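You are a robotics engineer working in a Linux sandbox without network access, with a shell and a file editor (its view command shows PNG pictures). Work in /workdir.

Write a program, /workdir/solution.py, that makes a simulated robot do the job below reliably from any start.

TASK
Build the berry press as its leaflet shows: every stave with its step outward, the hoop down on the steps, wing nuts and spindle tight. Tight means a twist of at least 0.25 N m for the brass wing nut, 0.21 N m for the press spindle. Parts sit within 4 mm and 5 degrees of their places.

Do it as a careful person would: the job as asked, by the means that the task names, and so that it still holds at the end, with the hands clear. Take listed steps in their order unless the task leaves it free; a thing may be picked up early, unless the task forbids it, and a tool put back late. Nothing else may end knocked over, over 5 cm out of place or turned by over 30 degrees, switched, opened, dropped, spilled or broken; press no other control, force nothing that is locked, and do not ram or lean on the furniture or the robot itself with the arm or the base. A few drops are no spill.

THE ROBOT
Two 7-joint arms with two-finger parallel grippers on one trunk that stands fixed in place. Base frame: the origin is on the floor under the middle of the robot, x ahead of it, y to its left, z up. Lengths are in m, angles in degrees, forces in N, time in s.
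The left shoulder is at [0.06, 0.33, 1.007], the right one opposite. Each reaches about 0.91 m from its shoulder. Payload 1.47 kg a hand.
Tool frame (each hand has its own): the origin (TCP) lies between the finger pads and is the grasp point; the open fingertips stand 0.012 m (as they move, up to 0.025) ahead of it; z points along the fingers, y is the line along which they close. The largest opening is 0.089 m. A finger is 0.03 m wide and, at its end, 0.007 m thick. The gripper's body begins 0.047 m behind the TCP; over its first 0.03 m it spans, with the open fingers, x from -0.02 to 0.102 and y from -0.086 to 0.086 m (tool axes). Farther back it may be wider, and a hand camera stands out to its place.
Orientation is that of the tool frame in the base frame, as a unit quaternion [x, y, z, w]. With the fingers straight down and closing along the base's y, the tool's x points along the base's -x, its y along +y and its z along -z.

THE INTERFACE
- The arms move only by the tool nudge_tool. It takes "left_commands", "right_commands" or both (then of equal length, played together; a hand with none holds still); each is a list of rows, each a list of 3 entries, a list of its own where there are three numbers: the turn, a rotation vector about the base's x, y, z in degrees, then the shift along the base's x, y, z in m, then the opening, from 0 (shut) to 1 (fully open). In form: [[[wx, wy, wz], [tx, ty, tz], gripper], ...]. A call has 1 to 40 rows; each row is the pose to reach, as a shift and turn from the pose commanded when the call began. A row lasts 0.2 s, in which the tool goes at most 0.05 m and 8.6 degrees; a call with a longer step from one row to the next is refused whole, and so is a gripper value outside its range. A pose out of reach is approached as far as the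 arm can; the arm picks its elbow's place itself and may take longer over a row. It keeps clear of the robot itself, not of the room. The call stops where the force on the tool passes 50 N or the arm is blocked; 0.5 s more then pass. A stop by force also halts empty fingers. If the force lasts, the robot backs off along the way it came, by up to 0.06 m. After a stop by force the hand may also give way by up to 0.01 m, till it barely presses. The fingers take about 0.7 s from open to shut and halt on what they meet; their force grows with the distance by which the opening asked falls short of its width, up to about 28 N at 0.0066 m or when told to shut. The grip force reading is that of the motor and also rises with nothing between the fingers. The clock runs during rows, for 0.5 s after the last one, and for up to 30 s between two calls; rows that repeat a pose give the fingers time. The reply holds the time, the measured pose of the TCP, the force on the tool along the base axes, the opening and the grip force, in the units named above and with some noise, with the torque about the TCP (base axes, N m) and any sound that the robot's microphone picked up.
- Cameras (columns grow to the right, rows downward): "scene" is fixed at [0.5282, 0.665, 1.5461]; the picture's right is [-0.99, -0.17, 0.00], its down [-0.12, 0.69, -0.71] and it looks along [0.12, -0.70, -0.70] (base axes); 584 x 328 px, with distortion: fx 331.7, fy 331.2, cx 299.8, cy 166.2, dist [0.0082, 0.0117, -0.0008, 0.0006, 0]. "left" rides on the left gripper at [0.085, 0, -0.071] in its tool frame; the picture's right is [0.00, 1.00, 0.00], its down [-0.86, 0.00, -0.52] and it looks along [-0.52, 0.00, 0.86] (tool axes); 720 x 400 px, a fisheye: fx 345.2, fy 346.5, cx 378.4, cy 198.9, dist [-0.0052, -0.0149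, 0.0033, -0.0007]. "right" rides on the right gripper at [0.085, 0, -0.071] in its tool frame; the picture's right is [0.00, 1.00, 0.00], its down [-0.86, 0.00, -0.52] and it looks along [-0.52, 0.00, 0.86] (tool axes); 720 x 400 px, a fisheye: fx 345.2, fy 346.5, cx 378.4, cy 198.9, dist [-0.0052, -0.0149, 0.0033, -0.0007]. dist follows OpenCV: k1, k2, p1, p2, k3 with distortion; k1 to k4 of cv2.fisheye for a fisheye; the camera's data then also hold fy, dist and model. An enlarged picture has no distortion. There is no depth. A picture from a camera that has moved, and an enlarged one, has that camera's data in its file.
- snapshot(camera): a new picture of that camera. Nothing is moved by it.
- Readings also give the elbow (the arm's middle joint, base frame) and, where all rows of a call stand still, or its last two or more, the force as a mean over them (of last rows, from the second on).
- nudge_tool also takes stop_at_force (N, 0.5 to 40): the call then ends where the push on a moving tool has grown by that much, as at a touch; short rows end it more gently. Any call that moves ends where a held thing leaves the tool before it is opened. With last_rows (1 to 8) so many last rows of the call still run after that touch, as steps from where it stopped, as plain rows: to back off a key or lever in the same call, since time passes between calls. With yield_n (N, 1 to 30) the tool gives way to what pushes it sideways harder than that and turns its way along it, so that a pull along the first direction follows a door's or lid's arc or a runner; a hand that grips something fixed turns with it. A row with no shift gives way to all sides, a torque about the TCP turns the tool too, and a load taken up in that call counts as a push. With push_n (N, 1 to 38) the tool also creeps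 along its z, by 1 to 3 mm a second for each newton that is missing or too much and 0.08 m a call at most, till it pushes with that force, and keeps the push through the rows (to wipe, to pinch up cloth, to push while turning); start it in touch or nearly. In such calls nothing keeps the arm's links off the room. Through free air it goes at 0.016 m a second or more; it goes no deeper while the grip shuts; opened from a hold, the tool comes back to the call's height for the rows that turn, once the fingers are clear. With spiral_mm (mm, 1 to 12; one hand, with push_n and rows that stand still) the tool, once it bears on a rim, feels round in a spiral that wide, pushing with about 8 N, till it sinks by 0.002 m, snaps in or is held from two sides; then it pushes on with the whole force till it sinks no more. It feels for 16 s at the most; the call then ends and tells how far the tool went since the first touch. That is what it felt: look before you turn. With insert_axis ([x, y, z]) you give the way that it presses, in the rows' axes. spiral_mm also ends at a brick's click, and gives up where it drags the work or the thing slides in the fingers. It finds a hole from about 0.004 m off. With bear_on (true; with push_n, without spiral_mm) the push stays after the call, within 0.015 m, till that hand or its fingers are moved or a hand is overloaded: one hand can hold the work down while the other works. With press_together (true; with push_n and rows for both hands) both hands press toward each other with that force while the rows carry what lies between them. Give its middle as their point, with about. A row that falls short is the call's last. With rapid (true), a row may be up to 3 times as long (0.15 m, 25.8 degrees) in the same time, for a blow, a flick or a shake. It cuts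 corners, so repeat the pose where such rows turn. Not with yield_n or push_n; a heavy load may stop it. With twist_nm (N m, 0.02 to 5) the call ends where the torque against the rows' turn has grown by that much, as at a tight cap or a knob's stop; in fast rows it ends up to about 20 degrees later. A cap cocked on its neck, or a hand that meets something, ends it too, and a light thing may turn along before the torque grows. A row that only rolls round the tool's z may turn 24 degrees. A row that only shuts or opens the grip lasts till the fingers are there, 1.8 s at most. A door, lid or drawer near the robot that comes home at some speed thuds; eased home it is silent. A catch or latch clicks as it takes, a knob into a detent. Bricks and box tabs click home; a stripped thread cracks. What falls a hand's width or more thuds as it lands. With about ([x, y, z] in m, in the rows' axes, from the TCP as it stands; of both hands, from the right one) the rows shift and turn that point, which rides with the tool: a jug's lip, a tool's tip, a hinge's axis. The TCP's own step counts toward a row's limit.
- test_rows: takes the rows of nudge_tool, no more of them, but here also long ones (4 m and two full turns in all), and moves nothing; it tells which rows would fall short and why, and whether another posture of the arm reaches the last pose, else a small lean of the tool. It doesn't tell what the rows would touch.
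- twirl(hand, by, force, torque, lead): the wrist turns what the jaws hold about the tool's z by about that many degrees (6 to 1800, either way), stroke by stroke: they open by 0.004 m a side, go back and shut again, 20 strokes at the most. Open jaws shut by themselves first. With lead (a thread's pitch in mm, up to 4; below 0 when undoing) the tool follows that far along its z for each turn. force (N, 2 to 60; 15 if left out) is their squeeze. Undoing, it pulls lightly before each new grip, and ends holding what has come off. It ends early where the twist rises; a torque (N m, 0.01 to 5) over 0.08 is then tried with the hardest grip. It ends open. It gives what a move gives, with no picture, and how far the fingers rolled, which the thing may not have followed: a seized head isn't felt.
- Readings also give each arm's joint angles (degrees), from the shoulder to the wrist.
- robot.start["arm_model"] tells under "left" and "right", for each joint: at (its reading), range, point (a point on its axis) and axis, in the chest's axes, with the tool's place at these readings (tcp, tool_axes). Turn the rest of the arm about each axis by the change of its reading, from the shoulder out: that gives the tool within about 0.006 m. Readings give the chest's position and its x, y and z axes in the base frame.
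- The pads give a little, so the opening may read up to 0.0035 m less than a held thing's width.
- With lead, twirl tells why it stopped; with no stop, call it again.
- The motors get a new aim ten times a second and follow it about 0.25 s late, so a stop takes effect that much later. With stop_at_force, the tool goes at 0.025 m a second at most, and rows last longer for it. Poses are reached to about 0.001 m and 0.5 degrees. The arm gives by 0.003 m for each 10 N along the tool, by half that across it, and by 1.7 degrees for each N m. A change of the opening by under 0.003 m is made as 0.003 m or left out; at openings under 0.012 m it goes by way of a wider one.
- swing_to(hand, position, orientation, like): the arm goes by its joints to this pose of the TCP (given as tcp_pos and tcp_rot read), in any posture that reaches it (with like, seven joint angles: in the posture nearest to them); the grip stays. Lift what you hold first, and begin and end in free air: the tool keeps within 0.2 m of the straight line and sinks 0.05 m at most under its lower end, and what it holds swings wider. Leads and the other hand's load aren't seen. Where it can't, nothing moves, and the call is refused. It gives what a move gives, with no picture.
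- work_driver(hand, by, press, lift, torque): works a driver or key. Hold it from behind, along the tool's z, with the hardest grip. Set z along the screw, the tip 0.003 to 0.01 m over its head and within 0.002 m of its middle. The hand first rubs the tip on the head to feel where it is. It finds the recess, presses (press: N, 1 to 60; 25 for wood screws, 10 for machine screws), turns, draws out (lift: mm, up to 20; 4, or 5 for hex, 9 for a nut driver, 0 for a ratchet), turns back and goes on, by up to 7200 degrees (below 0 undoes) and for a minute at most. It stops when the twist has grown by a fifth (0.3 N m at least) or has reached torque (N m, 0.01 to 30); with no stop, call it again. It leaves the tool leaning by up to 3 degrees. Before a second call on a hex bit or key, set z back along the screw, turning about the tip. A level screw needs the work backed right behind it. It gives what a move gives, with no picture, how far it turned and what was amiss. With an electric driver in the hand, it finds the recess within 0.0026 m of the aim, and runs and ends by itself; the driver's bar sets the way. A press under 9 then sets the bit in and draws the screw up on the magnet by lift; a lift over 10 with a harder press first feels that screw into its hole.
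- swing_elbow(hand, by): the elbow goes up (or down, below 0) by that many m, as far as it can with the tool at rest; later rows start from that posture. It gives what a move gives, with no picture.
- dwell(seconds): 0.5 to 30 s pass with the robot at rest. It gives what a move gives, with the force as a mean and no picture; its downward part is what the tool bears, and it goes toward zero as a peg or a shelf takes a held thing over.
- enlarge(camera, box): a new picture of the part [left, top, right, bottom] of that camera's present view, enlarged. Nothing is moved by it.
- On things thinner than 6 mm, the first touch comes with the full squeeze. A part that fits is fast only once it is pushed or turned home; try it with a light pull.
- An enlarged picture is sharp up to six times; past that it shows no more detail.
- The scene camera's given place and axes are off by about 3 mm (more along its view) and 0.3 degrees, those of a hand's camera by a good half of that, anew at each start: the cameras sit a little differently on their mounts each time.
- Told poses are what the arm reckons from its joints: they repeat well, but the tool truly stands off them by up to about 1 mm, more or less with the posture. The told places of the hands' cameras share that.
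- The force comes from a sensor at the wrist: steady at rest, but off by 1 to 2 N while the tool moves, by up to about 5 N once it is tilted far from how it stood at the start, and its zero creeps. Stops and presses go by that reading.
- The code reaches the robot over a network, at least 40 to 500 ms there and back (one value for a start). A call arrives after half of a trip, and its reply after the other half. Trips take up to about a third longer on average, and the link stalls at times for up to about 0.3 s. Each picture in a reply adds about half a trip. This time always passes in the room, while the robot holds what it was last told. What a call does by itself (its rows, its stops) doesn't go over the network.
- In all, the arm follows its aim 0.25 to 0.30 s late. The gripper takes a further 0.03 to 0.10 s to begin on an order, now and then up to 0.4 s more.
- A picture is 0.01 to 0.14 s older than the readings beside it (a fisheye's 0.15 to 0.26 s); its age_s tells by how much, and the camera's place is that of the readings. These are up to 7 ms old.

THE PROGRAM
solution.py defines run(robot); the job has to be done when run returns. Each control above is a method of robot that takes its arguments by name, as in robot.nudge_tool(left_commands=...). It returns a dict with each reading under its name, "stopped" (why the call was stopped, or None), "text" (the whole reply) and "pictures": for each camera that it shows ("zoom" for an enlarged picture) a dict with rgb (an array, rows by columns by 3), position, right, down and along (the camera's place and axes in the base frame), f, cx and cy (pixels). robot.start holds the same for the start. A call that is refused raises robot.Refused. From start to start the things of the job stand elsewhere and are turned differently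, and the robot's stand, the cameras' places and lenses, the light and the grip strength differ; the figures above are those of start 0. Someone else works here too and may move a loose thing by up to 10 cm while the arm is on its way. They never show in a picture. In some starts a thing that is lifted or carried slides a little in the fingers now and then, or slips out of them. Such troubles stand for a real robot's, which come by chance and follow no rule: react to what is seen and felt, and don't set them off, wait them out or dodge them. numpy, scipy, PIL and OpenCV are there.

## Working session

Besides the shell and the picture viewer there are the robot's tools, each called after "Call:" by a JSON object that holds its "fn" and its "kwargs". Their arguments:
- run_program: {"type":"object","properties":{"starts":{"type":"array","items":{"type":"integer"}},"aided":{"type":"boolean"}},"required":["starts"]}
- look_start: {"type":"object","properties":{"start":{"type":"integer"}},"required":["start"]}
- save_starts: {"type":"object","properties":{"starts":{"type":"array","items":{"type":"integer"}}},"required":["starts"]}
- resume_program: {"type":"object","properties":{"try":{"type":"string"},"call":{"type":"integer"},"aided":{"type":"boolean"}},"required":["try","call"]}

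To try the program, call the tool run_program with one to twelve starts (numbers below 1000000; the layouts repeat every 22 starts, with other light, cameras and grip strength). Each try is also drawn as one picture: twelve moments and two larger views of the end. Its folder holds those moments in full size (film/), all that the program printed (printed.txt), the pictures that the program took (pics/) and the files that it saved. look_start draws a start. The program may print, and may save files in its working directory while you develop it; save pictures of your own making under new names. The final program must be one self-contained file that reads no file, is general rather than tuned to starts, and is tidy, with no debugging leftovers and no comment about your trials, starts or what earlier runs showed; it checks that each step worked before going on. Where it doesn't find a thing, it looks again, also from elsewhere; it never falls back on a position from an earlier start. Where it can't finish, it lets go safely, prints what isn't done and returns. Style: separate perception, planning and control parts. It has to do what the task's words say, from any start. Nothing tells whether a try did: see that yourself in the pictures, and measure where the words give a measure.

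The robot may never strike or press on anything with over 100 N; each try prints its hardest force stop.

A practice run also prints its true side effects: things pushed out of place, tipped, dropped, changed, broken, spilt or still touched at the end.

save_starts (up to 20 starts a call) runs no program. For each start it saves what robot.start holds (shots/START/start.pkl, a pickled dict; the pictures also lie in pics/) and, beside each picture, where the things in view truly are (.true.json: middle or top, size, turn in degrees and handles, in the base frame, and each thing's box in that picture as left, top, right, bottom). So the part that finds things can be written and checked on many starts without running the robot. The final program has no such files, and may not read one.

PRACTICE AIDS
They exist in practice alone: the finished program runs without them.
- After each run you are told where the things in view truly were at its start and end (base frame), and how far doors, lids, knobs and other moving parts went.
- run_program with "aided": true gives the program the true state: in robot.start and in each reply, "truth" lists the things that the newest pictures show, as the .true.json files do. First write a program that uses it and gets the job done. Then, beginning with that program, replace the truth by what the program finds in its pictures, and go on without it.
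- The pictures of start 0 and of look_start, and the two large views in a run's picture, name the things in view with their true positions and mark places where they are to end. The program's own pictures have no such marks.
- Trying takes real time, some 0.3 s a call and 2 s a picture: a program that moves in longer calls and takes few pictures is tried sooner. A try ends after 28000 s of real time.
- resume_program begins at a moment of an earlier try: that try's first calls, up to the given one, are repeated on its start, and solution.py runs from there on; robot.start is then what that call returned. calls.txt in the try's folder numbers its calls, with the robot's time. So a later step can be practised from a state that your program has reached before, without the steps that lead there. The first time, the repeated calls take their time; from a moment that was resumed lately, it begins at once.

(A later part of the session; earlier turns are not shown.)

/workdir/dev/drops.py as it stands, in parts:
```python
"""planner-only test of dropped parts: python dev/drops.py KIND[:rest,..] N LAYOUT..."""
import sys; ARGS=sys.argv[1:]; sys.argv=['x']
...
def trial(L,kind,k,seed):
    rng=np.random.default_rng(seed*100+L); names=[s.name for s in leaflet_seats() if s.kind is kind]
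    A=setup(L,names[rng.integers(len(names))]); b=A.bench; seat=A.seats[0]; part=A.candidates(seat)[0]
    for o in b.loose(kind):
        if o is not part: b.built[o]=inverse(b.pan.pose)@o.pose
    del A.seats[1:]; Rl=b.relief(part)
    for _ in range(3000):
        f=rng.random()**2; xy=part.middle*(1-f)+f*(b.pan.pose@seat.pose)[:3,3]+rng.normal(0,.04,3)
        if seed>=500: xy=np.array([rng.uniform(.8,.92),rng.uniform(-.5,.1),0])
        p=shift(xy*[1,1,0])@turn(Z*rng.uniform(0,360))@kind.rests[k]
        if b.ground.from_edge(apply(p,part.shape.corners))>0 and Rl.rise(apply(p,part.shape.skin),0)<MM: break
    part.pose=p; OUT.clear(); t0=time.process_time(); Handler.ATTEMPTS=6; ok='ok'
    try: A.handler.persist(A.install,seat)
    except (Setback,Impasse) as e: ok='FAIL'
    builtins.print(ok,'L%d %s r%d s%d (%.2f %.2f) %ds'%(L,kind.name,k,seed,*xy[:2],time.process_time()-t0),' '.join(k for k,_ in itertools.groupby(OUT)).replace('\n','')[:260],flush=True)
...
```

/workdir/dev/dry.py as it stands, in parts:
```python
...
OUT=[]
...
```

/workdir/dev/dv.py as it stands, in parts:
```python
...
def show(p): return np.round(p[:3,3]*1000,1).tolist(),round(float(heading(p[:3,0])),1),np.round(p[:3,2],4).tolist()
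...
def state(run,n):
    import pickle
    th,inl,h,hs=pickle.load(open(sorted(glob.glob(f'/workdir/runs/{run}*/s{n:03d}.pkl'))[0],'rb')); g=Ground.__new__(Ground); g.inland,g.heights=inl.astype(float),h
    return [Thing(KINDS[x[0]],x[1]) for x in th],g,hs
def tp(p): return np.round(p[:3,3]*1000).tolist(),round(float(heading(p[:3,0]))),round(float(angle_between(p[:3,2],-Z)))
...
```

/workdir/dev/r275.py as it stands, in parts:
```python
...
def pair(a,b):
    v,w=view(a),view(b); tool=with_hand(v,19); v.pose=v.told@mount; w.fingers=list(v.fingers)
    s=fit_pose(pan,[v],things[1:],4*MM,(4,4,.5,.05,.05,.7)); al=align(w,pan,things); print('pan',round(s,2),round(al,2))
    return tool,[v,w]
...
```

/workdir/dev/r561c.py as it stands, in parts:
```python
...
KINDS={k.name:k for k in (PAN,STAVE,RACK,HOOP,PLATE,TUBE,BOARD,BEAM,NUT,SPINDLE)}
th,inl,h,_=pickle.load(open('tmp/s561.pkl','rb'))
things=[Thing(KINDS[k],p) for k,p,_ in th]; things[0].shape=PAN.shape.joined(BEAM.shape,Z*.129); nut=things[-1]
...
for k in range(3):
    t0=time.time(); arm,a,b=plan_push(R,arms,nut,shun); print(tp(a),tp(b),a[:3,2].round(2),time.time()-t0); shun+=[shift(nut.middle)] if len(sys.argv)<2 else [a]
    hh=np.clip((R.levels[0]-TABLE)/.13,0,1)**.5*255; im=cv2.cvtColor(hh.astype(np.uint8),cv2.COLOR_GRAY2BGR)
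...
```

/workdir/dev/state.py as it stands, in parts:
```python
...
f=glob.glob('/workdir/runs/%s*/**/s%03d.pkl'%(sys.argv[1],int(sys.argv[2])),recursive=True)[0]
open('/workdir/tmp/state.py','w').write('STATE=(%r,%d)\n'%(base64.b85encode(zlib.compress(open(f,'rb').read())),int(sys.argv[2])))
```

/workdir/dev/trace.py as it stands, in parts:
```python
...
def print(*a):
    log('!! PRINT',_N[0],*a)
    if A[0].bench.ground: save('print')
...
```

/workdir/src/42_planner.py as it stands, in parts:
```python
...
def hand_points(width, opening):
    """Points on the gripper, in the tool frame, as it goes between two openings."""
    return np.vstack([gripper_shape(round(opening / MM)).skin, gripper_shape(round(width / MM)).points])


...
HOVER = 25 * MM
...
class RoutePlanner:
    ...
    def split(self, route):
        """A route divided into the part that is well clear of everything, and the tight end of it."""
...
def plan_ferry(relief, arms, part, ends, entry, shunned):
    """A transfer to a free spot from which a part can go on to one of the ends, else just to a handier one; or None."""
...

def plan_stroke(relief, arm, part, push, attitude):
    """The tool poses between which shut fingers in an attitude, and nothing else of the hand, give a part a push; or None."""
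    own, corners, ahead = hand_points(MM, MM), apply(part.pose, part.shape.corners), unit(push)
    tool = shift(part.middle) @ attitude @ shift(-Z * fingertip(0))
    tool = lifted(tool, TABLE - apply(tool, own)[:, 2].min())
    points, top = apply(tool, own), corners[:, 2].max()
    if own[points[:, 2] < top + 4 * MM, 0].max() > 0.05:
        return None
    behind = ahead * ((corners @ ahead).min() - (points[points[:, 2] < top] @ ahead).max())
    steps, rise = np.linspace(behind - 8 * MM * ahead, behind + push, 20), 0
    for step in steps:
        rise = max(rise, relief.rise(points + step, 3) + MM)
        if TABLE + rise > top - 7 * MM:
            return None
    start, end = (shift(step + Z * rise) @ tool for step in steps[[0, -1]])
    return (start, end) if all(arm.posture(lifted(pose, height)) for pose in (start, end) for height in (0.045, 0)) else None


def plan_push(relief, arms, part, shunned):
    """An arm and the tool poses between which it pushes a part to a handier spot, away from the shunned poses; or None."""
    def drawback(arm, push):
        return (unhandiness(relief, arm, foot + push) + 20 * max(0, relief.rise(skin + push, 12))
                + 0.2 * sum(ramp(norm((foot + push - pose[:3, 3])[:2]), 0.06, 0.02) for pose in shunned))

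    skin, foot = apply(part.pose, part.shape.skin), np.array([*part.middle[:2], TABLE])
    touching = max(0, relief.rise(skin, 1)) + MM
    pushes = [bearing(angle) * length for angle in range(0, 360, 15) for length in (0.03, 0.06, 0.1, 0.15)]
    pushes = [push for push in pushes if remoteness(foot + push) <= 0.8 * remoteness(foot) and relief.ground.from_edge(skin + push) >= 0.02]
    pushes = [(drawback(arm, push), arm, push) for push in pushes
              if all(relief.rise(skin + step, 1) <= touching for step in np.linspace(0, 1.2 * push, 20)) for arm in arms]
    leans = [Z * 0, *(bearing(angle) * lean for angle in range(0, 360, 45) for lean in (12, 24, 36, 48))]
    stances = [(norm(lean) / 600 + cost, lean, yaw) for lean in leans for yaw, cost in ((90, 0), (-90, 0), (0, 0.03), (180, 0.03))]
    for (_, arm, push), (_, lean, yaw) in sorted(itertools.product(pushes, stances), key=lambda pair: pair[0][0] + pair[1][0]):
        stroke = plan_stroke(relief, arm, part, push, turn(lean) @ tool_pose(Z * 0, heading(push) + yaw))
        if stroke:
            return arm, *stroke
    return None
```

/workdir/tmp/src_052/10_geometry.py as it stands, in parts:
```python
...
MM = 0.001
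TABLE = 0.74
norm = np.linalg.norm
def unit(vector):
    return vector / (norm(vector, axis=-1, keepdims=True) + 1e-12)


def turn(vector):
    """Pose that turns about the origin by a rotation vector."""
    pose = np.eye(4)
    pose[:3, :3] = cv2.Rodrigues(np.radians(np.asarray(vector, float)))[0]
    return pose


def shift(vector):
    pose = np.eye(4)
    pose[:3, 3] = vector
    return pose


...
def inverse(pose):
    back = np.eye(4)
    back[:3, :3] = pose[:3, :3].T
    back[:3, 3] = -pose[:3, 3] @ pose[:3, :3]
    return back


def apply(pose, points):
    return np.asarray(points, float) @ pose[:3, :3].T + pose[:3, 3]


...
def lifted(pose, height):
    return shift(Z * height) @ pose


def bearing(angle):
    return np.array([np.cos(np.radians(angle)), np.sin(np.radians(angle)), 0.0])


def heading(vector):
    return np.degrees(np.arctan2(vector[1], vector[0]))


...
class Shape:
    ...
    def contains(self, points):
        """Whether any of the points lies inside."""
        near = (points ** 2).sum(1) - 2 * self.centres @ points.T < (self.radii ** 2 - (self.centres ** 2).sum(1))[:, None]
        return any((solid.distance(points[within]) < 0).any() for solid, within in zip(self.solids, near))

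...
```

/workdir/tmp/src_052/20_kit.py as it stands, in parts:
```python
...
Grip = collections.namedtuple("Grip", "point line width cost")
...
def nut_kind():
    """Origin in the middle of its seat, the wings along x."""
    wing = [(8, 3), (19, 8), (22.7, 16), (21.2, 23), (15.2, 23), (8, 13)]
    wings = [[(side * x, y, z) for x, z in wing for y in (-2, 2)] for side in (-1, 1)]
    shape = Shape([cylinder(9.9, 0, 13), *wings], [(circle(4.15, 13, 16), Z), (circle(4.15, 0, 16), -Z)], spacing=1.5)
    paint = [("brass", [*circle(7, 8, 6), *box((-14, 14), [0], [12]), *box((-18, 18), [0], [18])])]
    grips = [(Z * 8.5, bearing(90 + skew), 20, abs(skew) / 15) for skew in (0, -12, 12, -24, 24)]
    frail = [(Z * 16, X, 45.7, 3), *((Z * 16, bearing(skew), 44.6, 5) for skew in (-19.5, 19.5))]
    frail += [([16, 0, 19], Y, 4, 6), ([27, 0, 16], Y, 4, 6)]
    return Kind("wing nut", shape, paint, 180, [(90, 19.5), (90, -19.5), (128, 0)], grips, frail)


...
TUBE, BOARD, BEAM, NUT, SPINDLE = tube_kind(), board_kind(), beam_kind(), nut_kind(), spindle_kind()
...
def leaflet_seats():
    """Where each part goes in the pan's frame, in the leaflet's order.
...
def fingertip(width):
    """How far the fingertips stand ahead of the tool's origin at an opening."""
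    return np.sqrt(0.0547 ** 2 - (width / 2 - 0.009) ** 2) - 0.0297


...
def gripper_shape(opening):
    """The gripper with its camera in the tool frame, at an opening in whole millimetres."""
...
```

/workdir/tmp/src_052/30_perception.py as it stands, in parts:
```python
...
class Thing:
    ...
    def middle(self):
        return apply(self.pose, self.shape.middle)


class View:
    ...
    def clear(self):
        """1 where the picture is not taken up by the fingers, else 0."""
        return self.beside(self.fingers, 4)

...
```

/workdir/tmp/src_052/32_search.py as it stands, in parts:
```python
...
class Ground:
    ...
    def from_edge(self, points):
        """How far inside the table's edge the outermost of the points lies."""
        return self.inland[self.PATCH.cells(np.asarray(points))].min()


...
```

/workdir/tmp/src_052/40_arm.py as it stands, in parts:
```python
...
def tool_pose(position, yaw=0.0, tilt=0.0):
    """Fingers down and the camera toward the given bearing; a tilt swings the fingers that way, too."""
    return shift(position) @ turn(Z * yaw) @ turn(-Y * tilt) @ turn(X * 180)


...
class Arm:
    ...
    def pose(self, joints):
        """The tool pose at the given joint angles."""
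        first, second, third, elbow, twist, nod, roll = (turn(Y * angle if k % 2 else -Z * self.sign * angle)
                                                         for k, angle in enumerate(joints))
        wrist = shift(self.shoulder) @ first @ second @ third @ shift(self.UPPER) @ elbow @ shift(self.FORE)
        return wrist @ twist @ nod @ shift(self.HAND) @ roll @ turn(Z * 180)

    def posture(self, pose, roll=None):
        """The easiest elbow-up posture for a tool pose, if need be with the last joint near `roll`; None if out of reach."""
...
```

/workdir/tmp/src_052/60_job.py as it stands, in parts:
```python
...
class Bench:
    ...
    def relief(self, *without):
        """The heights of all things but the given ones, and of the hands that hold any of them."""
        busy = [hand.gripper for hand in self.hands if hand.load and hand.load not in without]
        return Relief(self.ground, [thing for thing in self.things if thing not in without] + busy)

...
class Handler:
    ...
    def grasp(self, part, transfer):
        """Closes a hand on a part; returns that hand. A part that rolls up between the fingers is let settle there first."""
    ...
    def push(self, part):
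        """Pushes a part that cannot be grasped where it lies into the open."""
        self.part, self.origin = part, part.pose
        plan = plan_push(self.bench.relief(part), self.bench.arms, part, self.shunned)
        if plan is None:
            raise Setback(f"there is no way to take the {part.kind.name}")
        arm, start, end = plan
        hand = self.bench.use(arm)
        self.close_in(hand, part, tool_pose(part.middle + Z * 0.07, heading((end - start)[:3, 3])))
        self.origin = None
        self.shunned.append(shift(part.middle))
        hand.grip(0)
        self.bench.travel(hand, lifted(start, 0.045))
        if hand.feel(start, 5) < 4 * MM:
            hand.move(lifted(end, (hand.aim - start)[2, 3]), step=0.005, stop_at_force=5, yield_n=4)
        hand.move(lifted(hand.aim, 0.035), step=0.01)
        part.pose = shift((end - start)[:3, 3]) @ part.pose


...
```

View /workdir/tmp/m.png

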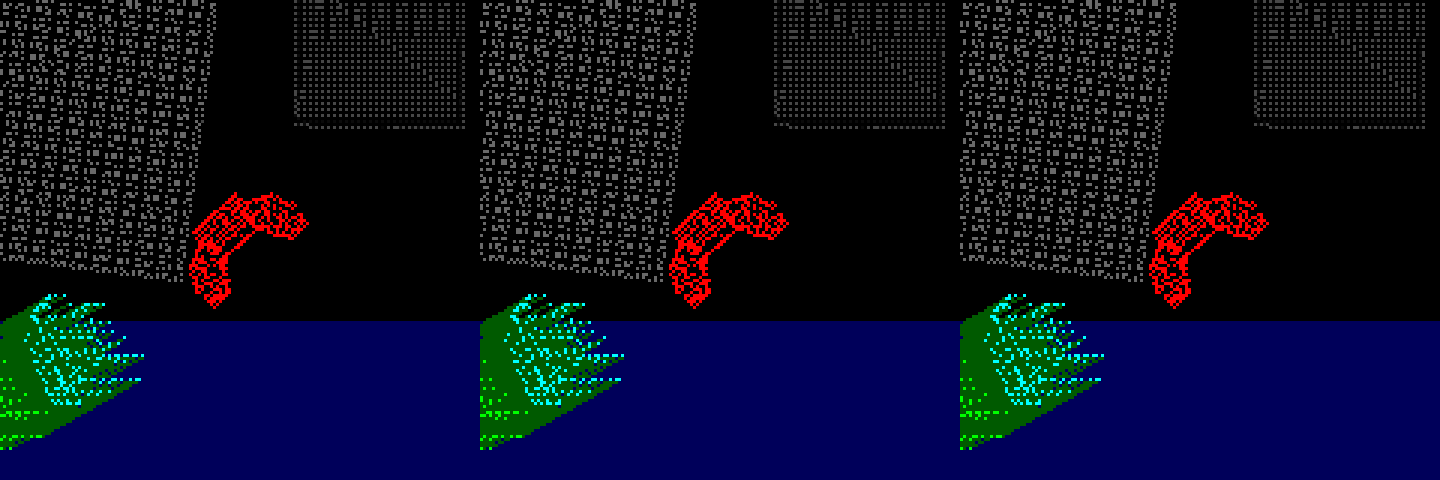

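```bash
cd /workdir && grep -n "def contains" -A8 src/10_geometry.py; grep -n "def frame" -A8 src/10_geometry.py; python - <<'E'
p='src/42_planner.py'; s=open(p).read()
old=s[s.index('def plan_stroke'):s.index('def plan_push')]
new='''def plan_stroke(relief, arm, part, push, attitude):
    """The tool poses between which the tips of shut fingers in an attitude give a part a push; None if the hand has no room for that."""
    own, skin, ahead = hand_points(MM, MM), apply(part.pose, part.shape.skin), unit(push)
    tool = shift(part.middle) @ attitude @ shift(-Z * fingertip(0))
    tool = lifted(tool, TABLE - apply(tool, own)[:, 2].min())
    points, across = apply(tool, own), np.cross(Z, ahead)
    tips = points[own[:, 2] > fingertip(0) - 12 * MM]
    met = skin[np.abs((skin - tips.mean(0)) @ across) < np.ptp(tips @ across) / 2]
    behind = ahead * ((met @ ahead).min() - (tips @ ahead).max())
    steps, rise = np.linspace(behind - 6 * MM * ahead, behind + push, 20), 0
    for step in steps:
        rise = max(rise, relief.rise(points + step, 3) + MM)
        if tips[:, 2].min() + rise > met[:, 2].max() - 7 * MM:
            return None
    start, end = (shift(step + Z * rise) @ tool for step in steps[[0, -1]])
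    if any(gripper_shape(4).contains(apply(inverse(lifted(start, height)), skin)) for height in (0, 0.01, 0.02)):
        return None
    return (start, end) if all(arm.posture(lifted(pose, height)) for pose in (start, end) for height in (0.045, 0)) else None


'''
s=s.replace(old,new); open(p,'w').write(s)
p='src/60_job.py'; s=open(p).read()
s=s.replace("        self.shunned.append(shift(part.middle))\n","        self.shunned += [shift(part.middle), shift(part.middle + (end - start)[:3, 3])]\n"); open(p,'w').write(s)
p='dev/r561c.py'; s=open(p).read()
s=s.replace("shun+=[shift(nut.middle)] if len(sys.argv)<2 else [a]","shun+=[shift(nut.middle),shift(nut.middle+(b-a)[:3,3])]"); open(p,'w').write(s)
E
time python dev/r561c.py
```

```text
239:    def contains(self, points):
240-        """Whether any of the points lies inside."""
241-        near = (points ** 2).sum(1) - 2 * self.centres @ points.T < (self.radii ** 2 - (self.centres ** 2).sum(1))[:, None]
242-        return any((solid.distance(points[within]) < 0).any() for solid, within in zip(self.solids, near))
243-
244-    def outline(self, eye):
245-        """Which edge points make a contour or a crease for an eye in the part's frame."""
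246-        sight = eye - self.points
247-        first, second = (self.normals * sight).sum(1) > 0, (self.other_normals * sight).sum(1) > 0
44:def frame(origin, y_axis, z_axis):
45-    """Pose with the given z axis, and its y axis as near to the given one as can be."""
46-    z_axis = unit(np.asarray(z_axis, float))
47-    x_axis = unit(np.cross(y_axis, z_axis))
48-    pose = shift(origin)
49-    pose[:3, :3] = np.column_stack([x_axis, np.cross(z_axis, x_axis), z_axis])
50-    return pose
51-
52-
edge 0.00800323486328125Traceback (most recent call last):
  File "/workdir/dev/r561c.py", line 11, in <module>
    t0=time.time(); arm,a,b=plan_push(R,arms,nut,shun); print(tp(a),tp(b),a[:3,2].round(2),time.time()-t0); shun+=[shift(nut.middle),shift(nut.middle+(b-a)[:3,3])]
                    ^^^^^^^
TypeError: cannot unpack non-iterable NoneType object

real	0m1.339s
user	0m1.596s
sys	0m0.096s
```

View /workdir/tmp/m.png

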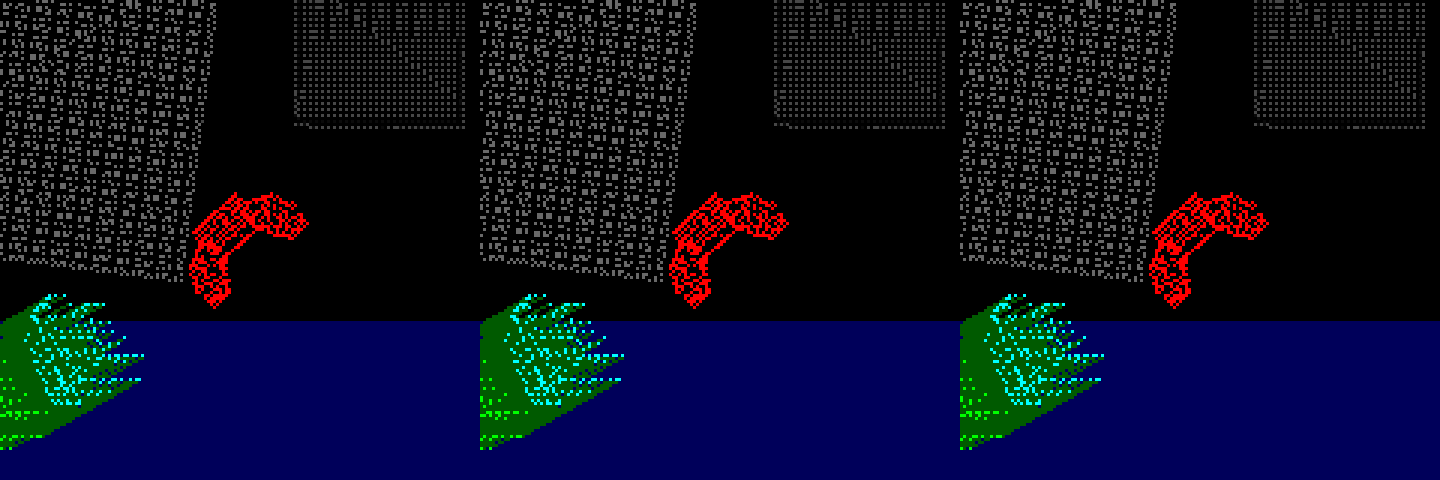

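```bash
cd /workdir && python - <<'E'
p='src/42_planner.py'; s=open(p).read()
old=s[s.index('    stances = [(norm(lean) / 600'):]
new='''    sides = [(yaw, offset * MM, abs(offset) / 200) for yaw in (90, -90) for offset in (0, -6, 6, -12, 12)] + [(0, 0, 0.03), (180, 0, 0.03)]
    stances = [(norm(lean) / 600 + cost, lean, yaw, offset) for lean in leans for yaw, offset, cost in sides]
    for (_, arm, push), (_, lean, yaw, offset) in sorted(itertools.product(pushes, stances), key=lambda pair: pair[0][0] + pair[1][0]):
        stance = shift(np.cross(Z, unit(push)) * offset) @ turn(lean) @ tool_pose(Z * 0, heading(push) + yaw)
        stroke = plan_stroke(relief, arm, part, push, stance)
        if stroke:
            return arm, *stroke
    return None


'''
s=s.replace(old,new); s=s.replace("def plan_stroke(relief, arm, part, push, attitude)","def plan_stroke(relief, arm, part, push, stance)").replace("shut fingers in an attitude give","shut fingers in a stance give").replace("@ attitude @ shift(-Z","@ stance @ shift(-Z")
open(p,'w').write(s)
E
time python dev/r561c.py; tail -c 100 tmp/src_047/42_planner.py | od -c | tail -4
```

```text
edge 0.00800323486328125
([482.0, -189.0, 779.0], 22, 48) ([522.0, -340.0, 779.0], 22, 48) [ 0.74 -0.   -0.67] 0.20928716659545898
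lowest 0.011657525872362462
([482.0, -189.0, 779.0], 22, 48) ([522.0, -340.0, 779.0], 22, 48) [ 0.74 -0.   -0.67] 0.30072903633117676
lowest 0.011657525872362462
([482.0, -189.0, 779.0], 22, 48) ([509.0, -292.0, 779.0], 22, 48) [ 0.74 -0.   -0.67] 0.3176250457763672
lowest 0.011657525872362462
0000100   t   u   r   n       a   r   m   ,       *   s   t   r   o   k
0000120   e  \n                   r   e   t   u   r   n       N   o   n
0000140   e  \n  \n  \n
0000144
real	0m1.698s
user	0m2.016s
sys	0m0.087s
```

View /workdir/tmp/m.png

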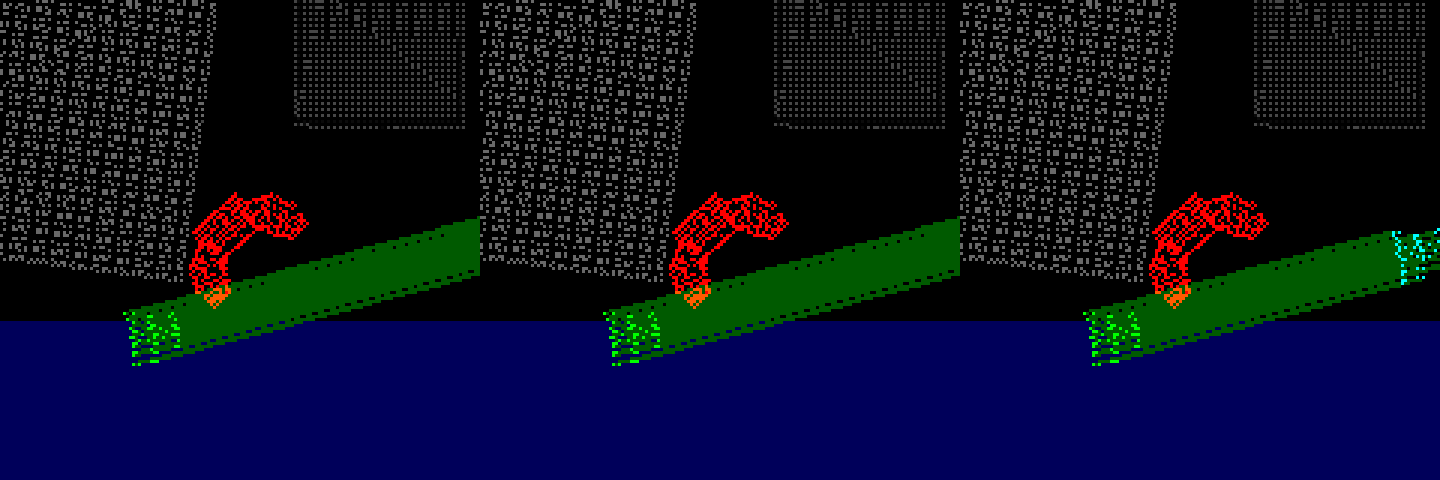

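```bash
cd /workdir && python - <<'E'
p='src/42_planner.py'; s=open(p).read()
s=s.replace('''    behind = ahead * ((met @ ahead).min() - (tips @ ahead).max())
''','''    behind = ahead * ((met @ ahead).min() - (tips @ ahead).max())
    depth = met[:, 2].max() - tips[np.abs((tips - part.middle) @ across) < 2 * MM, 2].min(initial=np.inf)
''').replace("        if tips[:, 2].min() + rise > met[:, 2].max() - 7 * MM:\n","        if rise > depth - 7 * MM:\n")
s=s.replace("(met @ ahead).min()","(met @ ahead).min(initial=part.middle @ ahead)").replace("met[:, 2].max() -","met[:, 2].max(initial=TABLE) -")
open(p,'w').write(s)
E
time python dev/r561c.py
```

```text
edge 0.00800323486328125Traceback (most recent call last):
  File "/workdir/dev/r561c.py", line 11, in <module>
    t0=time.time(); arm,a,b=plan_push(R,arms,nut,shun); print(tp(a),tp(b),a[:3,2].round(2),time.time()-t0); shun+=[shift(nut.middle),shift(nut.middle+(b-a)[:3,3])]
                    ^^^^^^^
TypeError: cannot unpack non-iterable NoneType object

real	0m2.003s
user	0m2.338s
sys	0m0.072s
```

View /workdir/tmp/m.png

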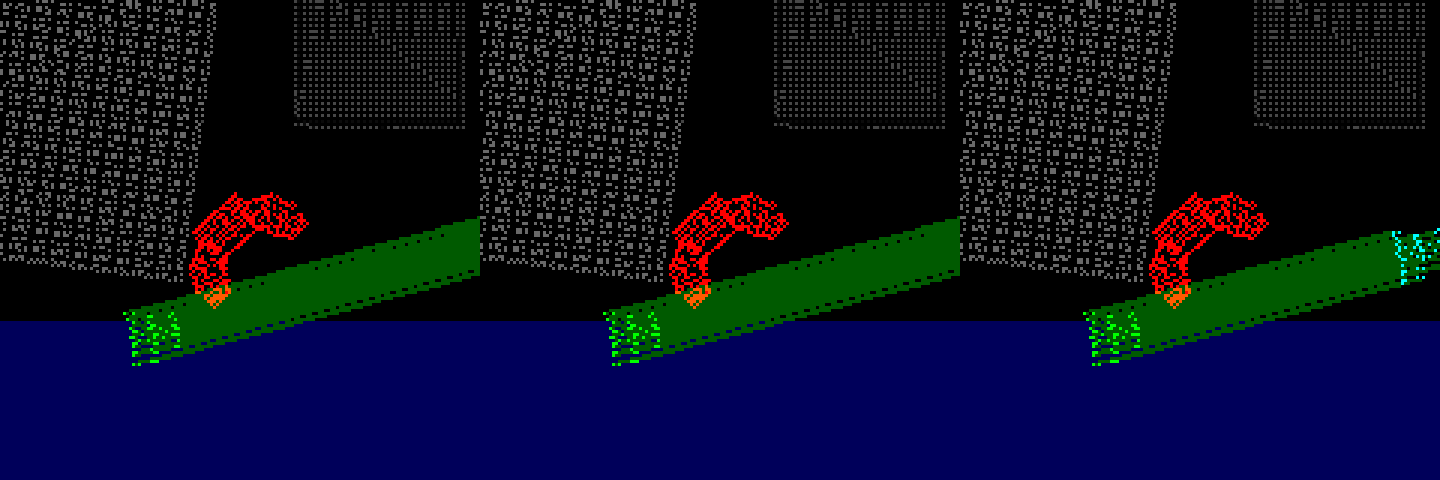

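```bash
cd /workdir && sed -n 302,330p src/30_perception.py; cat > tmp/q.py <<'E'
exec(open('dev/r561c.py').read().split("ims=[]")[0])
relief=R; part=nut
skin, foot = apply(part.pose, part.shape.skin), np.array([*part.middle[:2], TABLE])
touching = max(0, relief.rise(skin, 1)) + MM; print(touching)
for a in range(-105,30,15):
    print(a,[(l,round(relief.ground.from_edge(skin+bearing(a)*l)*1000),round(1000*max(relief.rise(skin + s, 1) for s in np.linspace(0, 1.2 *bearing(a)*l, 20)))) for l in(.03,.06,.1,.15)])
pan=things[0]; seat=leaflet_seats()[18]; ends=[lifted(pan.pose@seat.pose,seat.gap)@turn(Z*a) for a in range(0,360,20)]; entry=seat.entry-seat.gap+HOVER
base=list(NUT.grips)
for gp in [([10,0,11.5],Z,23,6),([18,0,11.5],Z,23,6),([20,0,11.5],Z,23,6)]:
    NUT.grips=[Grip(np.array(gp[0])*MM,gp[1],gp[2]*MM,gp[3])]
    t0=time.time(); t=plan_ferry(R,arms,nut,ends,entry,[]); print(gp,time.time()-t0,t and (t.cost,tp(t.start@t.grasp.tool),tp(t.end@t.grasp.tool),show(t.end)))
E
time python tmp/q.py
```

```text
def pinched(shape, hold):
    """A pose in the tool frame, shifted so that the pads meet the shape evenly, and the width between them."""
    x, y, z = apply(hold, shape.skin).T
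    y = y[(np.abs(x) < 15 * MM) & (np.abs(z) < 24 * MM) & (np.abs(y) < 30 * MM)]
    return (shift(-Y * (y.min() + y.max()) / 2) @ hold, np.ptp(y)) if len(y) else (hold, np.inf)


def fit_held(thing, tool, opening, views, others, grasped):
    """Corrects the pose of a thing between the fingers, in which it may have slid, swung or rolled; returns its agreement.

    `grasped` is its pose in the tool frame when it was taken up.
    """
    pads, hold = shift(Z * 0.015), inverse(tool) @ thing.pose
    score = fit_pose(thing, views, others, 3 * MM, (0.5, 0.3, 2, 0.3, 1, 0.3), tool @ pads)
    if min(agreement(thing, [view], others) for view in views) > 0.75:
        return score
    slides = [length * unit(-tool[2, :3] * [1, 0, 1]) + X * aside for length, aside, _ in box(range(-6, 34, 3), (-4, 0, 4), [0]) * MM]
    swings = [*(Y * angle for angle in (0, -70, -50, -30, -18, -10, -4, 4, 10, 18, 30, 50, 70)), X * 6, X * -6]
    rolls = range(-24, 25, 12) if thing.kind in THREADS else ()
    ways = [*((swing, hold) for swing in swings), *((Z * 0, base @ turn(Z * roll)) for base in (hold, grasped) for roll in rolls)]
    holds = [pinched(thing.shape, pads @ turn(swing) @ shift(slide) @ inverse(pads) @ base) for slide in slides for swing, base in ways]
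    poses = [thing.pose, *(tool @ hold for hold, width in holds if abs(width - opening) < 6.5 * MM)]
    moved = thing.at(thing.pose)
    rival = best_fit(moved, poses, views, [other for other in others if other is not thing], (3, 2, 3, 3, 5, 1), tool @ pads)
    if rival > score + 0.05:
        thing.pose, score = moved.pose, rival
    return shake(thing, views, others, 0.12) if score < 0.75 and len(views) > 1 else score


edge 0.00800323486328125
0.0015104465579625073
-105 [(0.03, 0, 1), (0.06, 0, 1), (0.1, 0, 1), (0.15, 0, 1)]
-90 [(0.03, 8, 1), (0.06, 8, 1), (0.1, 8, 1), (0.15, 8, 1)]
-75 [(0.03, 12, 1), (0.06, 20, 1), (0.1, 32, 1), (0.15, 44, 1)]
-60 [(0.03, 20, 1), (0.06, 36, 11), (0.1, 56, 11), (0.15, 80, 11)]
-45 [(0.03, 28, 9), (0.06, 48, 11), (0.1, 76, 11), (0.15, 112, 11)]
-30 [(0.03, 32, 10), (0.06, 60, 11), (0.1, 92, 11), (0.15, 136, 11)]
-15 [(0.03, 36, 10), (0.06, 64, 10), (0.1, 104, 11), (0.15, 152, 35)]
0 [(0.03, 36, 21), (0.06, 68, 23), (0.1, 108, 23), (0.15, 156, 23)]
15 [(0.03, 36, 23), (0.06, 64, 23), (0.1, 104, 23), (0.15, 152, 23)]
([10, 0, 11.5], array([0., 0., 1.]), 23, 6) 4.206228733062744 (np.float64(16.393519156203904), ([532.0, -234.0, 767.0], -48, 3), ([602.0, -361.0, 772.0], -80, 23), ([611.3, -348.0, 749.9], -80.0, [-0.9848, -0.1736, 0.0]))
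([18, 0, 11.5], array([0., 0., 1.]), 23, 6) 3.8714845180511475 (np.float64(14.590463934228048), ([534.0, -236.0, 767.0], -48, 3), ([602.0, -364.0, 773.0], -80, 23), ([611.3, -348.0, 749.9], -80.0, [-0.9848, -0.1736, 0.0]))
([20, 0, 11.5], array([0., 0., 1.]), 23, 6) 7.696337461471558 None
real	0m16.611s
user	0m16.937s
sys	0m0.068s
```

```bash
cd /workdir && python - <<'E'
p='src/20_kit.py'; s=open(p).read()
s=s.replace("    frail += [([16, 0, 19], Y, 4, 6), ([27, 0, 16], Y, 4, 6)]\n","    frail += [([16, 0, 19], Y, 4, 6), ([27, 0, 16], Y, 4, 6), ([12, 0, 11.5], Z, 23, 8)]\n"); open(p,'w').write(s)
p='dev/drops.py'; s=open(p).read()
s=s.replace("    part.pose=p; OUT.clear()","""    if os.environ.get('TOUCH'):
        for _ in range(50):
            d=bearing(rng.uniform(0,360))*MM; hit=next((k for k in range(120) if Rl.rise(apply(shift(d*k)@p,part.shape.skin),1)>3*MM),None)
            if hit is not None and b.ground.from_edge(apply(shift(d*hit)@p,part.shape.corners))>0: p=shift(d*(hit-1))@p; xy=p[:3,3]; break
    part.pose=p; OUT.clear()""")
open(p,'w').write(s)
import base64,zlib
open('tmp/state.py','w').write('STATE=(%r,%d)\n_todo(["wing nut 2","spindle"])\n'%(base64.b85encode(zlib.compress(open('tmp/s561.pkl','rb').read())),448))
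E
sed -i 's/for gp in \[.*/for gp in [([12,0,11.5],Z,23,8)]:/' tmp/q.py; python tmp/q.py | tail -1; ./build.sh dev/trace.py tmp/state.py
(TOUCH=1 OMP_NUM_THREADS=1 timeout 900 python dev/drops.py nut:0,1,2,3 2 0 3 7 11 15 > tmp/touch_nut.txt 2>&1 &)
```

```text
([12, 0, 11.5], array([0., 0., 1.]), 23, 8) 3.7045371532440186 (np.float64(14.402405499285795), ([533.0, -235.0, 766.0], 132, 3), ([588.0, -354.0, 772.0], 20, 23), ([603.9, -360.8, 749.9], -160.0, [-0.342, 0.9397, 0.0]))
2534 solution.py
```

Call:
{"fn": "resume_program", "kwargs": {"try": "052_start561", "call": 448}}

```text
start 561: the program ran to its end; ended at 1607 s after 226 calls; force stops 0; side effects: none; picture: runs/053_start561/film.png
truly, at the start (base frame, m): berry press pan middle [0.751, 0.102, 0.825], turned -91.0 degrees; oak stave middle [0.561, 0.401, 0.8], turned -12.0 degrees; oak stave middle [0.551, 0.354, 0.8], turned -12.0 degrees; oak stave middle [0.541, 0.307, 0.8], turned -12.0 degrees; oak stave middle [0.616, 0.39, 0.8], turned -12.0 degrees; oak stave middle [0.606, 0.343, 0.8], turned -12.0 degrees; oak stave middle [0.596, 0.296, 0.8], turned -12.0 degrees; oak stave middle [0.549, -0.088, 0.8], turned 173.0 degrees; oak stave middle [0.543, -0.136, 0.8], turned 173.0 degrees; oak stave middle [0.537, -0.183, 0.8], turned 173.0 degrees; oak stave middle [0.604, -0.095, 0.8], turned 173.0 degrees; oak stave middle [0.598, -0.143, 0.8], turned 173.0 degrees; oak stave middle [0.592, -0.19, 0.8], turned 173.0 degrees; steel hoop middle [0.783, 0.356, 0.748], turned 61.0 degrees; round pressing plate middle [0.729, -0.157, 0.766], turned -7.0 degrees; oak cross beam middle [0.568, 0.085, 0.754], turned -85.0 degrees
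truly, at the end (base frame, m): berry press pan middle [0.599, 0.039, 0.825], turned -58.0 degrees; oak stave middle [0.673, 0.064, 0.808], turned -73.0 degrees; oak stave middle [0.622, 0.111, 0.808], turned -13.0 degrees; oak stave middle [0.556, 0.091, 0.808], turned 47.0 degrees; oak stave middle [0.539, 0.06, 0.808], turned 77.0 degrees; oak stave middle [0.654, 0.094, 0.808], turned -43.0 degrees; oak stave middle [0.587, 0.11, 0.808], turned 17.0 degrees; oak stave middle [0.674, 0.028, 0.808], turned -103.0 degrees; oak stave middle [0.627, -0.023, 0.808], turned -163.0 degrees; oak stave middle [0.559, -0.007, 0.808], turned 137.0 degrees; oak stave middle [0.541, 0.024, 0.808], turned 107.0 degrees; oak stave middle [0.657, -0.004, 0.808], turned -133.0 degrees; oak stave middle [0.591, -0.024, 0.808], turned 167.0 degrees; steel hoop middle [0.607, 0.044, 0.847], turned 56.0 degrees; round pressing plate middle [0.607, 0.044, 0.782], turned 34.0 degrees; oak cross beam middle [0.607, 0.044, 0.884], turned -58.0 degrees
```

```bash
cd /workdir; L=$(find runs/053_start561 -name log.txt); grep -n "PRINT\|SAVE\|!!\|held\|TRACK" $L | cut -c1-200; sed -n 1,28p $L | cut -c1-190; cat tmp/touch_nut.txt | cut -c1-230
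```

```text
1:== SAVE 448 survey real 1111 cpu 1
17:!! PRINT 461 Setback: the wing nut did not come along.
22:    TRACK wing nut * (517.1 -213.5 749.9 y-5.9 t90.0) moved -4.7 -4.2 -0.0 like 0.86 
30:#472 t1113 nudge r 2  (515.3 -233.8 765.3 y-96.3 t0.1) F 1.0 -0.1 1.0 M 0.01 0.04 0.00 w14.8 j7 123  the held thing left the tool; the commanded p
34:!! PRINT 475 Setback: the fingers did not get round the wing nut.
39:    TRACK rack  (572.1 -135.3 739.9 y170.9 t0.2) moved 1.7 3.8 0.1 like 0.99 
40:    TRACK wing nut * (516.6 -206.4 749.9 y-47.6 t90.0) moved -7.8 10.8 -0.0 like 0.87 
50:#488 t1180 nudge r 20  (566.8 -307.2 804.9 y-91.6 t46.6) F 0.1 0.8 0.4 M -0.03 0.06 -0.06 w0.8 j7 168  the held thing left the tool; the commanded p
51:!! PRINT 488 Setback: the wing nut slipped out of the fingers.
60:    TRACK wing nut * (538.2 -270.9 739.5 y54.2 t0.0) moved 30.1 -56.7 1.1 like 0.89 
67:#502 t1227 nudge r 6  (531.3 -275.2 800.4 y30.3 t0.1) F 0.5 0.3 0.3 M -0.02 0.08 0.01 w0.0 j7 -38  the held thing left the tool; the commanded p
68:!! PRINT 502 Setback: the wing nut slipped out of the fingers.
73:    TRACK wing nut * (537.2 -273.4 739.9 y43.6 t0.0) moved -1.0 -2.5 0.4 like 0.85 
86:    held wing nut (664.7 -49.1 937.1 y123.2 t1.5) moved -1.1 1.1 0.2 rot 1.2 0.9 0.7 score 0.74 0.77 0.70 
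89:#518 t1276 nudge r 3 {'push_n': 8, 'spiral_mm': 4} (665.0 -47.6 929.3 y-82.4 t13.5) F 0.2 -0.1 0.4 M -0.02 0.07 0.03 w18.9 j7 84  it sank and bears again, or is held from two 
95:    held wing nut (665.7 -50.6 899.3 y120.9 t0.5) moved 1.1 -0.0 0.4 rot -0.2 0.5 -1.2 score 0.74 0.77 0.70 
103:== SAVE 524 install wing nut 2 real 1501 cpu 142
159:== SAVE 573 tighten wing nut 2 real 1729 cpu 144
171:    held spindle (611.7 -345.2 776.5 y-101.4 t85.8) moved -0.3 -1.0 -0.6 rot 8.2 -1.6 -1.6 score 0.84  
181:    TRACK spindle * (612.7 -343.3 752.0 y-101.0 t85.5) moved 0.6 0.3 0.3 like 0.56 
204:    held spindle (607.4 41.9 1005.0 y21.8 t0.3) moved 0.3 -1.1 0.4 rot -0.3 -0.0 -0.0 score 0.84 0.79 0.86 
214:== SAVE 617 install spindle real 1829 cpu 156
275:== SAVE 671 tighten spindle real 2080 cpu 159
276:!! PRINT 671 The berry press is built.
== SAVE 448 survey real 1111 cpu 1
FOUND [('pan', '(607.0 44.5 740.0 y-58.0 t0.0)', 0.0), ('hoop', '(607.0 44.5 839.5 y-58.0 t0.0)', 0.0), ('plate', '(607.0 44.5 756.5 y-58.0 t0.0)', 0.0), ('tube', '(547.6 139.5 768.0 y-58.0 
#449 t1031 nudge l 15  (499.7 420.0 1060.4 y13.3 t38.5) F 1.9 -0.8 0.1 M 0.13 0.17 -0.04 w88.8 j7 -18  
#450 t1038 nudge r 30  (480.8 -282.1 856.7 y131.6 t3.2) F 0.3 0.3 0.3 M -0.04 0.04 0.00 w60.1 j7 -121  
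#451 look r [403, 24, 603, 224]
#452 t1040 nudge r 7  (533.4 -235.1 826.5 y131.6 t3.1) F 0.3 0.5 0.1 M -0.07 0.03 0.00 w60.1 j7 -117  
#453 look r [277, 45, 477, 245]
    refit wing nut (529.9 -213.0 749.9 y-49.1 t90.0) moved 0.7 0.2 0.0 rot 0.0 0.0 -0.9 score 0.94 0.92 0.95 
#454 t1043 nudge r 2  (533.2 -235.1 826.5 y131.1 t3.2) F 0.1 0.4 0.4 M -0.06 0.00 -0.01 w30.0 j7 -116  
#455 t1046 nudge r 14 {'stop_at_force': 7} (533.5 -235.5 766.4 y131.1 t3.2) F 0.2 0.6 0.1 M -0.08 0.01 0.00 w30.0 j7 -116  
#456 t1048 nudge r 2  (533.4 -235.4 766.6 y131.1 t3.2) F 0.1 0.8 0.5 M -0.10 0.04 -0.01 w23.7 j7 -116  
#457 t1050 nudge r 6  (533.4 -235.2 806.0 y131.1 t3.2) F 0.2 0.6 -0.4 M -0.08 0.01 0.00 w15.2 j7 -116  
#458 t1050 nudge r 2  (533.5 -235.1 806.1 y131.1 t3.2) F 0.3 0.4 -0.2 M -0.05 0.02 -0.01 w15.2 j7 -116  
#459 t1053 nudge r 11 {'stop_at_force': 4} (533.7 -234.8 770.2 y131.1 t3.2) F 0.4 0.5 -0.3 M -0.07 0.04 0.00 w15.2 j7 -116  the force on the tool changed by as much as w
#460 t1055 nudge r 2  (533.7 -234.7 770.1 y131.1 t3.2) F 0.3 0.6 0.0 M -0.09 0.04 0.00 w29.6 j7 -116  
#461 t1058 nudge r 13 {'stop_at_force': 10} (534.0 -234.8 830.4 y131.1 t3.2) F 0.5 0.3 0.0 M -0.04 0.07 -0.01 w29.6 j7 -116  
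!! PRINT 461 Setback: the wing nut did not come along.
#462 t1064 nudge r 29  (449.9 -160.0 1049.5 y0.2 t44.9) F 0.1 -0.1 0.4 M 0.02 0.05 0.00 w88.8 j7 28  
#463 look r [178, 0, 578, 400]
#464 t1067 nudge r 9  (522.0 -290.8 1051.1 y-0.3 t39.9) F 0.5 0.3 0.5 M -0.02 0.09 -0.03 w88.8 j7 5  
#465 look r [178, 0, 578, 400]
    TRACK wing nut * (517.1 -213.5 749.9 y-5.9 t90.0) moved -4.7 -4.2 -0.0 like 0.86 
#466 t1103 nudge r 24  (445.3 -227.3 854.3 y-95.7 t0.3) F 0.1 0.3 0.1 M -0.02 0.00 0.00 w60.1 j7 108  
#467 look r [160, 83, 360, 283]
#468 t1105 nudge r 7  (514.6 -234.4 824.1 y-95.7 t0.2) F 0.5 -0.1 0.1 M 0.03 0.05 0.00 w60.1 j7 116  
#469 look r [278, 111, 478, 311]
    refit wing nut (517.5 -213.2 749.9 y-6.2 t90.0) moved 0.3 0.3 0.0 rot -0.0 0.0 -0.3 score 0.98 0.98 0.98 
#470 t1108 nudge r 2  (514.5 -234.3 824.2 y-96.2 t0.2) F 0.7 -0.1 -0.1 M 0.02 0.09 0.00 w60.1 j7 116  
L0 45s pan(599, -45, -54) rod635 pan:R4.7/15>15/r20,3 @0 F-win:R9.1/38>38/r12,12/w44 @0 F-win:R10.7/0>67/r12,12/w44 @25 spi:R5.1/26>52/r8,5/w13
ok L0 wing nut r0 s0 (0.58 -0.40) 13s F-win:R4.6/0>0/r12,20/w45 @0
ok L0 wing nut r0 s1 (0.65 -0.34) 4s win:R8.3/8>7/r2,5
ok L0 wing nut r1 s10 (0.87 -0.16) 31s push[-77 135] F-win:L14.4/0>67/r20,2/w44 @25
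ok L0 wing nut r1 s11 (0.88 -0.41) 31s push[-110  110] F-win:R17.6/0>67/r20,1/w44 swing @25 swing
ok L0 wing nut r2 s20 (0.69 -0.15) 87s push[ -27 -102] F-win:R11.7/3>23/r12,20/w23 @90 F-win:R9.1/20>0/r20,20/w23 @90 F-win:R17.6/0>67/r12,1/w44 swing @25 swing
FAIL L0 wing nut r2 s21 (0.63 -0.17) 222s   !!Setback: there is no way to take the wing nut.
ok L0 wing nut r3 s30 (0.60 -0.46) 51s F-spi:R2.0/6>12/r8,20/w13 @86 F-win:R7.9/1>38/r3,20/w45 @90 F-win:R10.7/0>67/r12,12/w44 @25
ok L0 wing nut r3 s31 (0.61 -0.47) 47s F-spi:R1.8/6>12/r12,20/w13 @86 F-win:R11.7/23>15/r3,20/w45 @90 F-win:R10.7/0>67/r12,12/w44 @25
ok L3 wing nut r0 s0 (0.81 -0.36) 10s F-win:R9.7/23>23/r3,20/w4 @0
ok L3 wing nut r0 s1 (0.79 -0.36) 3s win:R15.5/45>45/r1,5
ok L3 wing nut r1 s10 (0.63 -0.26) 59s push[65  0] F-win:R10.0/20>0/r12,20/w23 @90 F-win:R10.5/0>67/r20,8/w44 @25
ok L3 wing nut r1 s11 (0.62 -0.37) 34s F-win:R12.6/5>15/r20,20/w23 @90 F-win:R10.5/0>67/r20,8/w44 @25
FAIL L3 wing nut r2 s20 (0.70 -0.01) 140s   !!Setback: there is no way to take the wing nut.
ok L3 wing nut r2 s21 (0.59 -0.35) 22s F-win:R11.7/0>67/r5,12/w44 @25
ok L3 wing nut r3 s30 (0.72 -0.36) 34s F-win:R12.3/53>15/r3,20/w45 @90 F-win:R10.5/0>67/r20,20/w44 @25
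```

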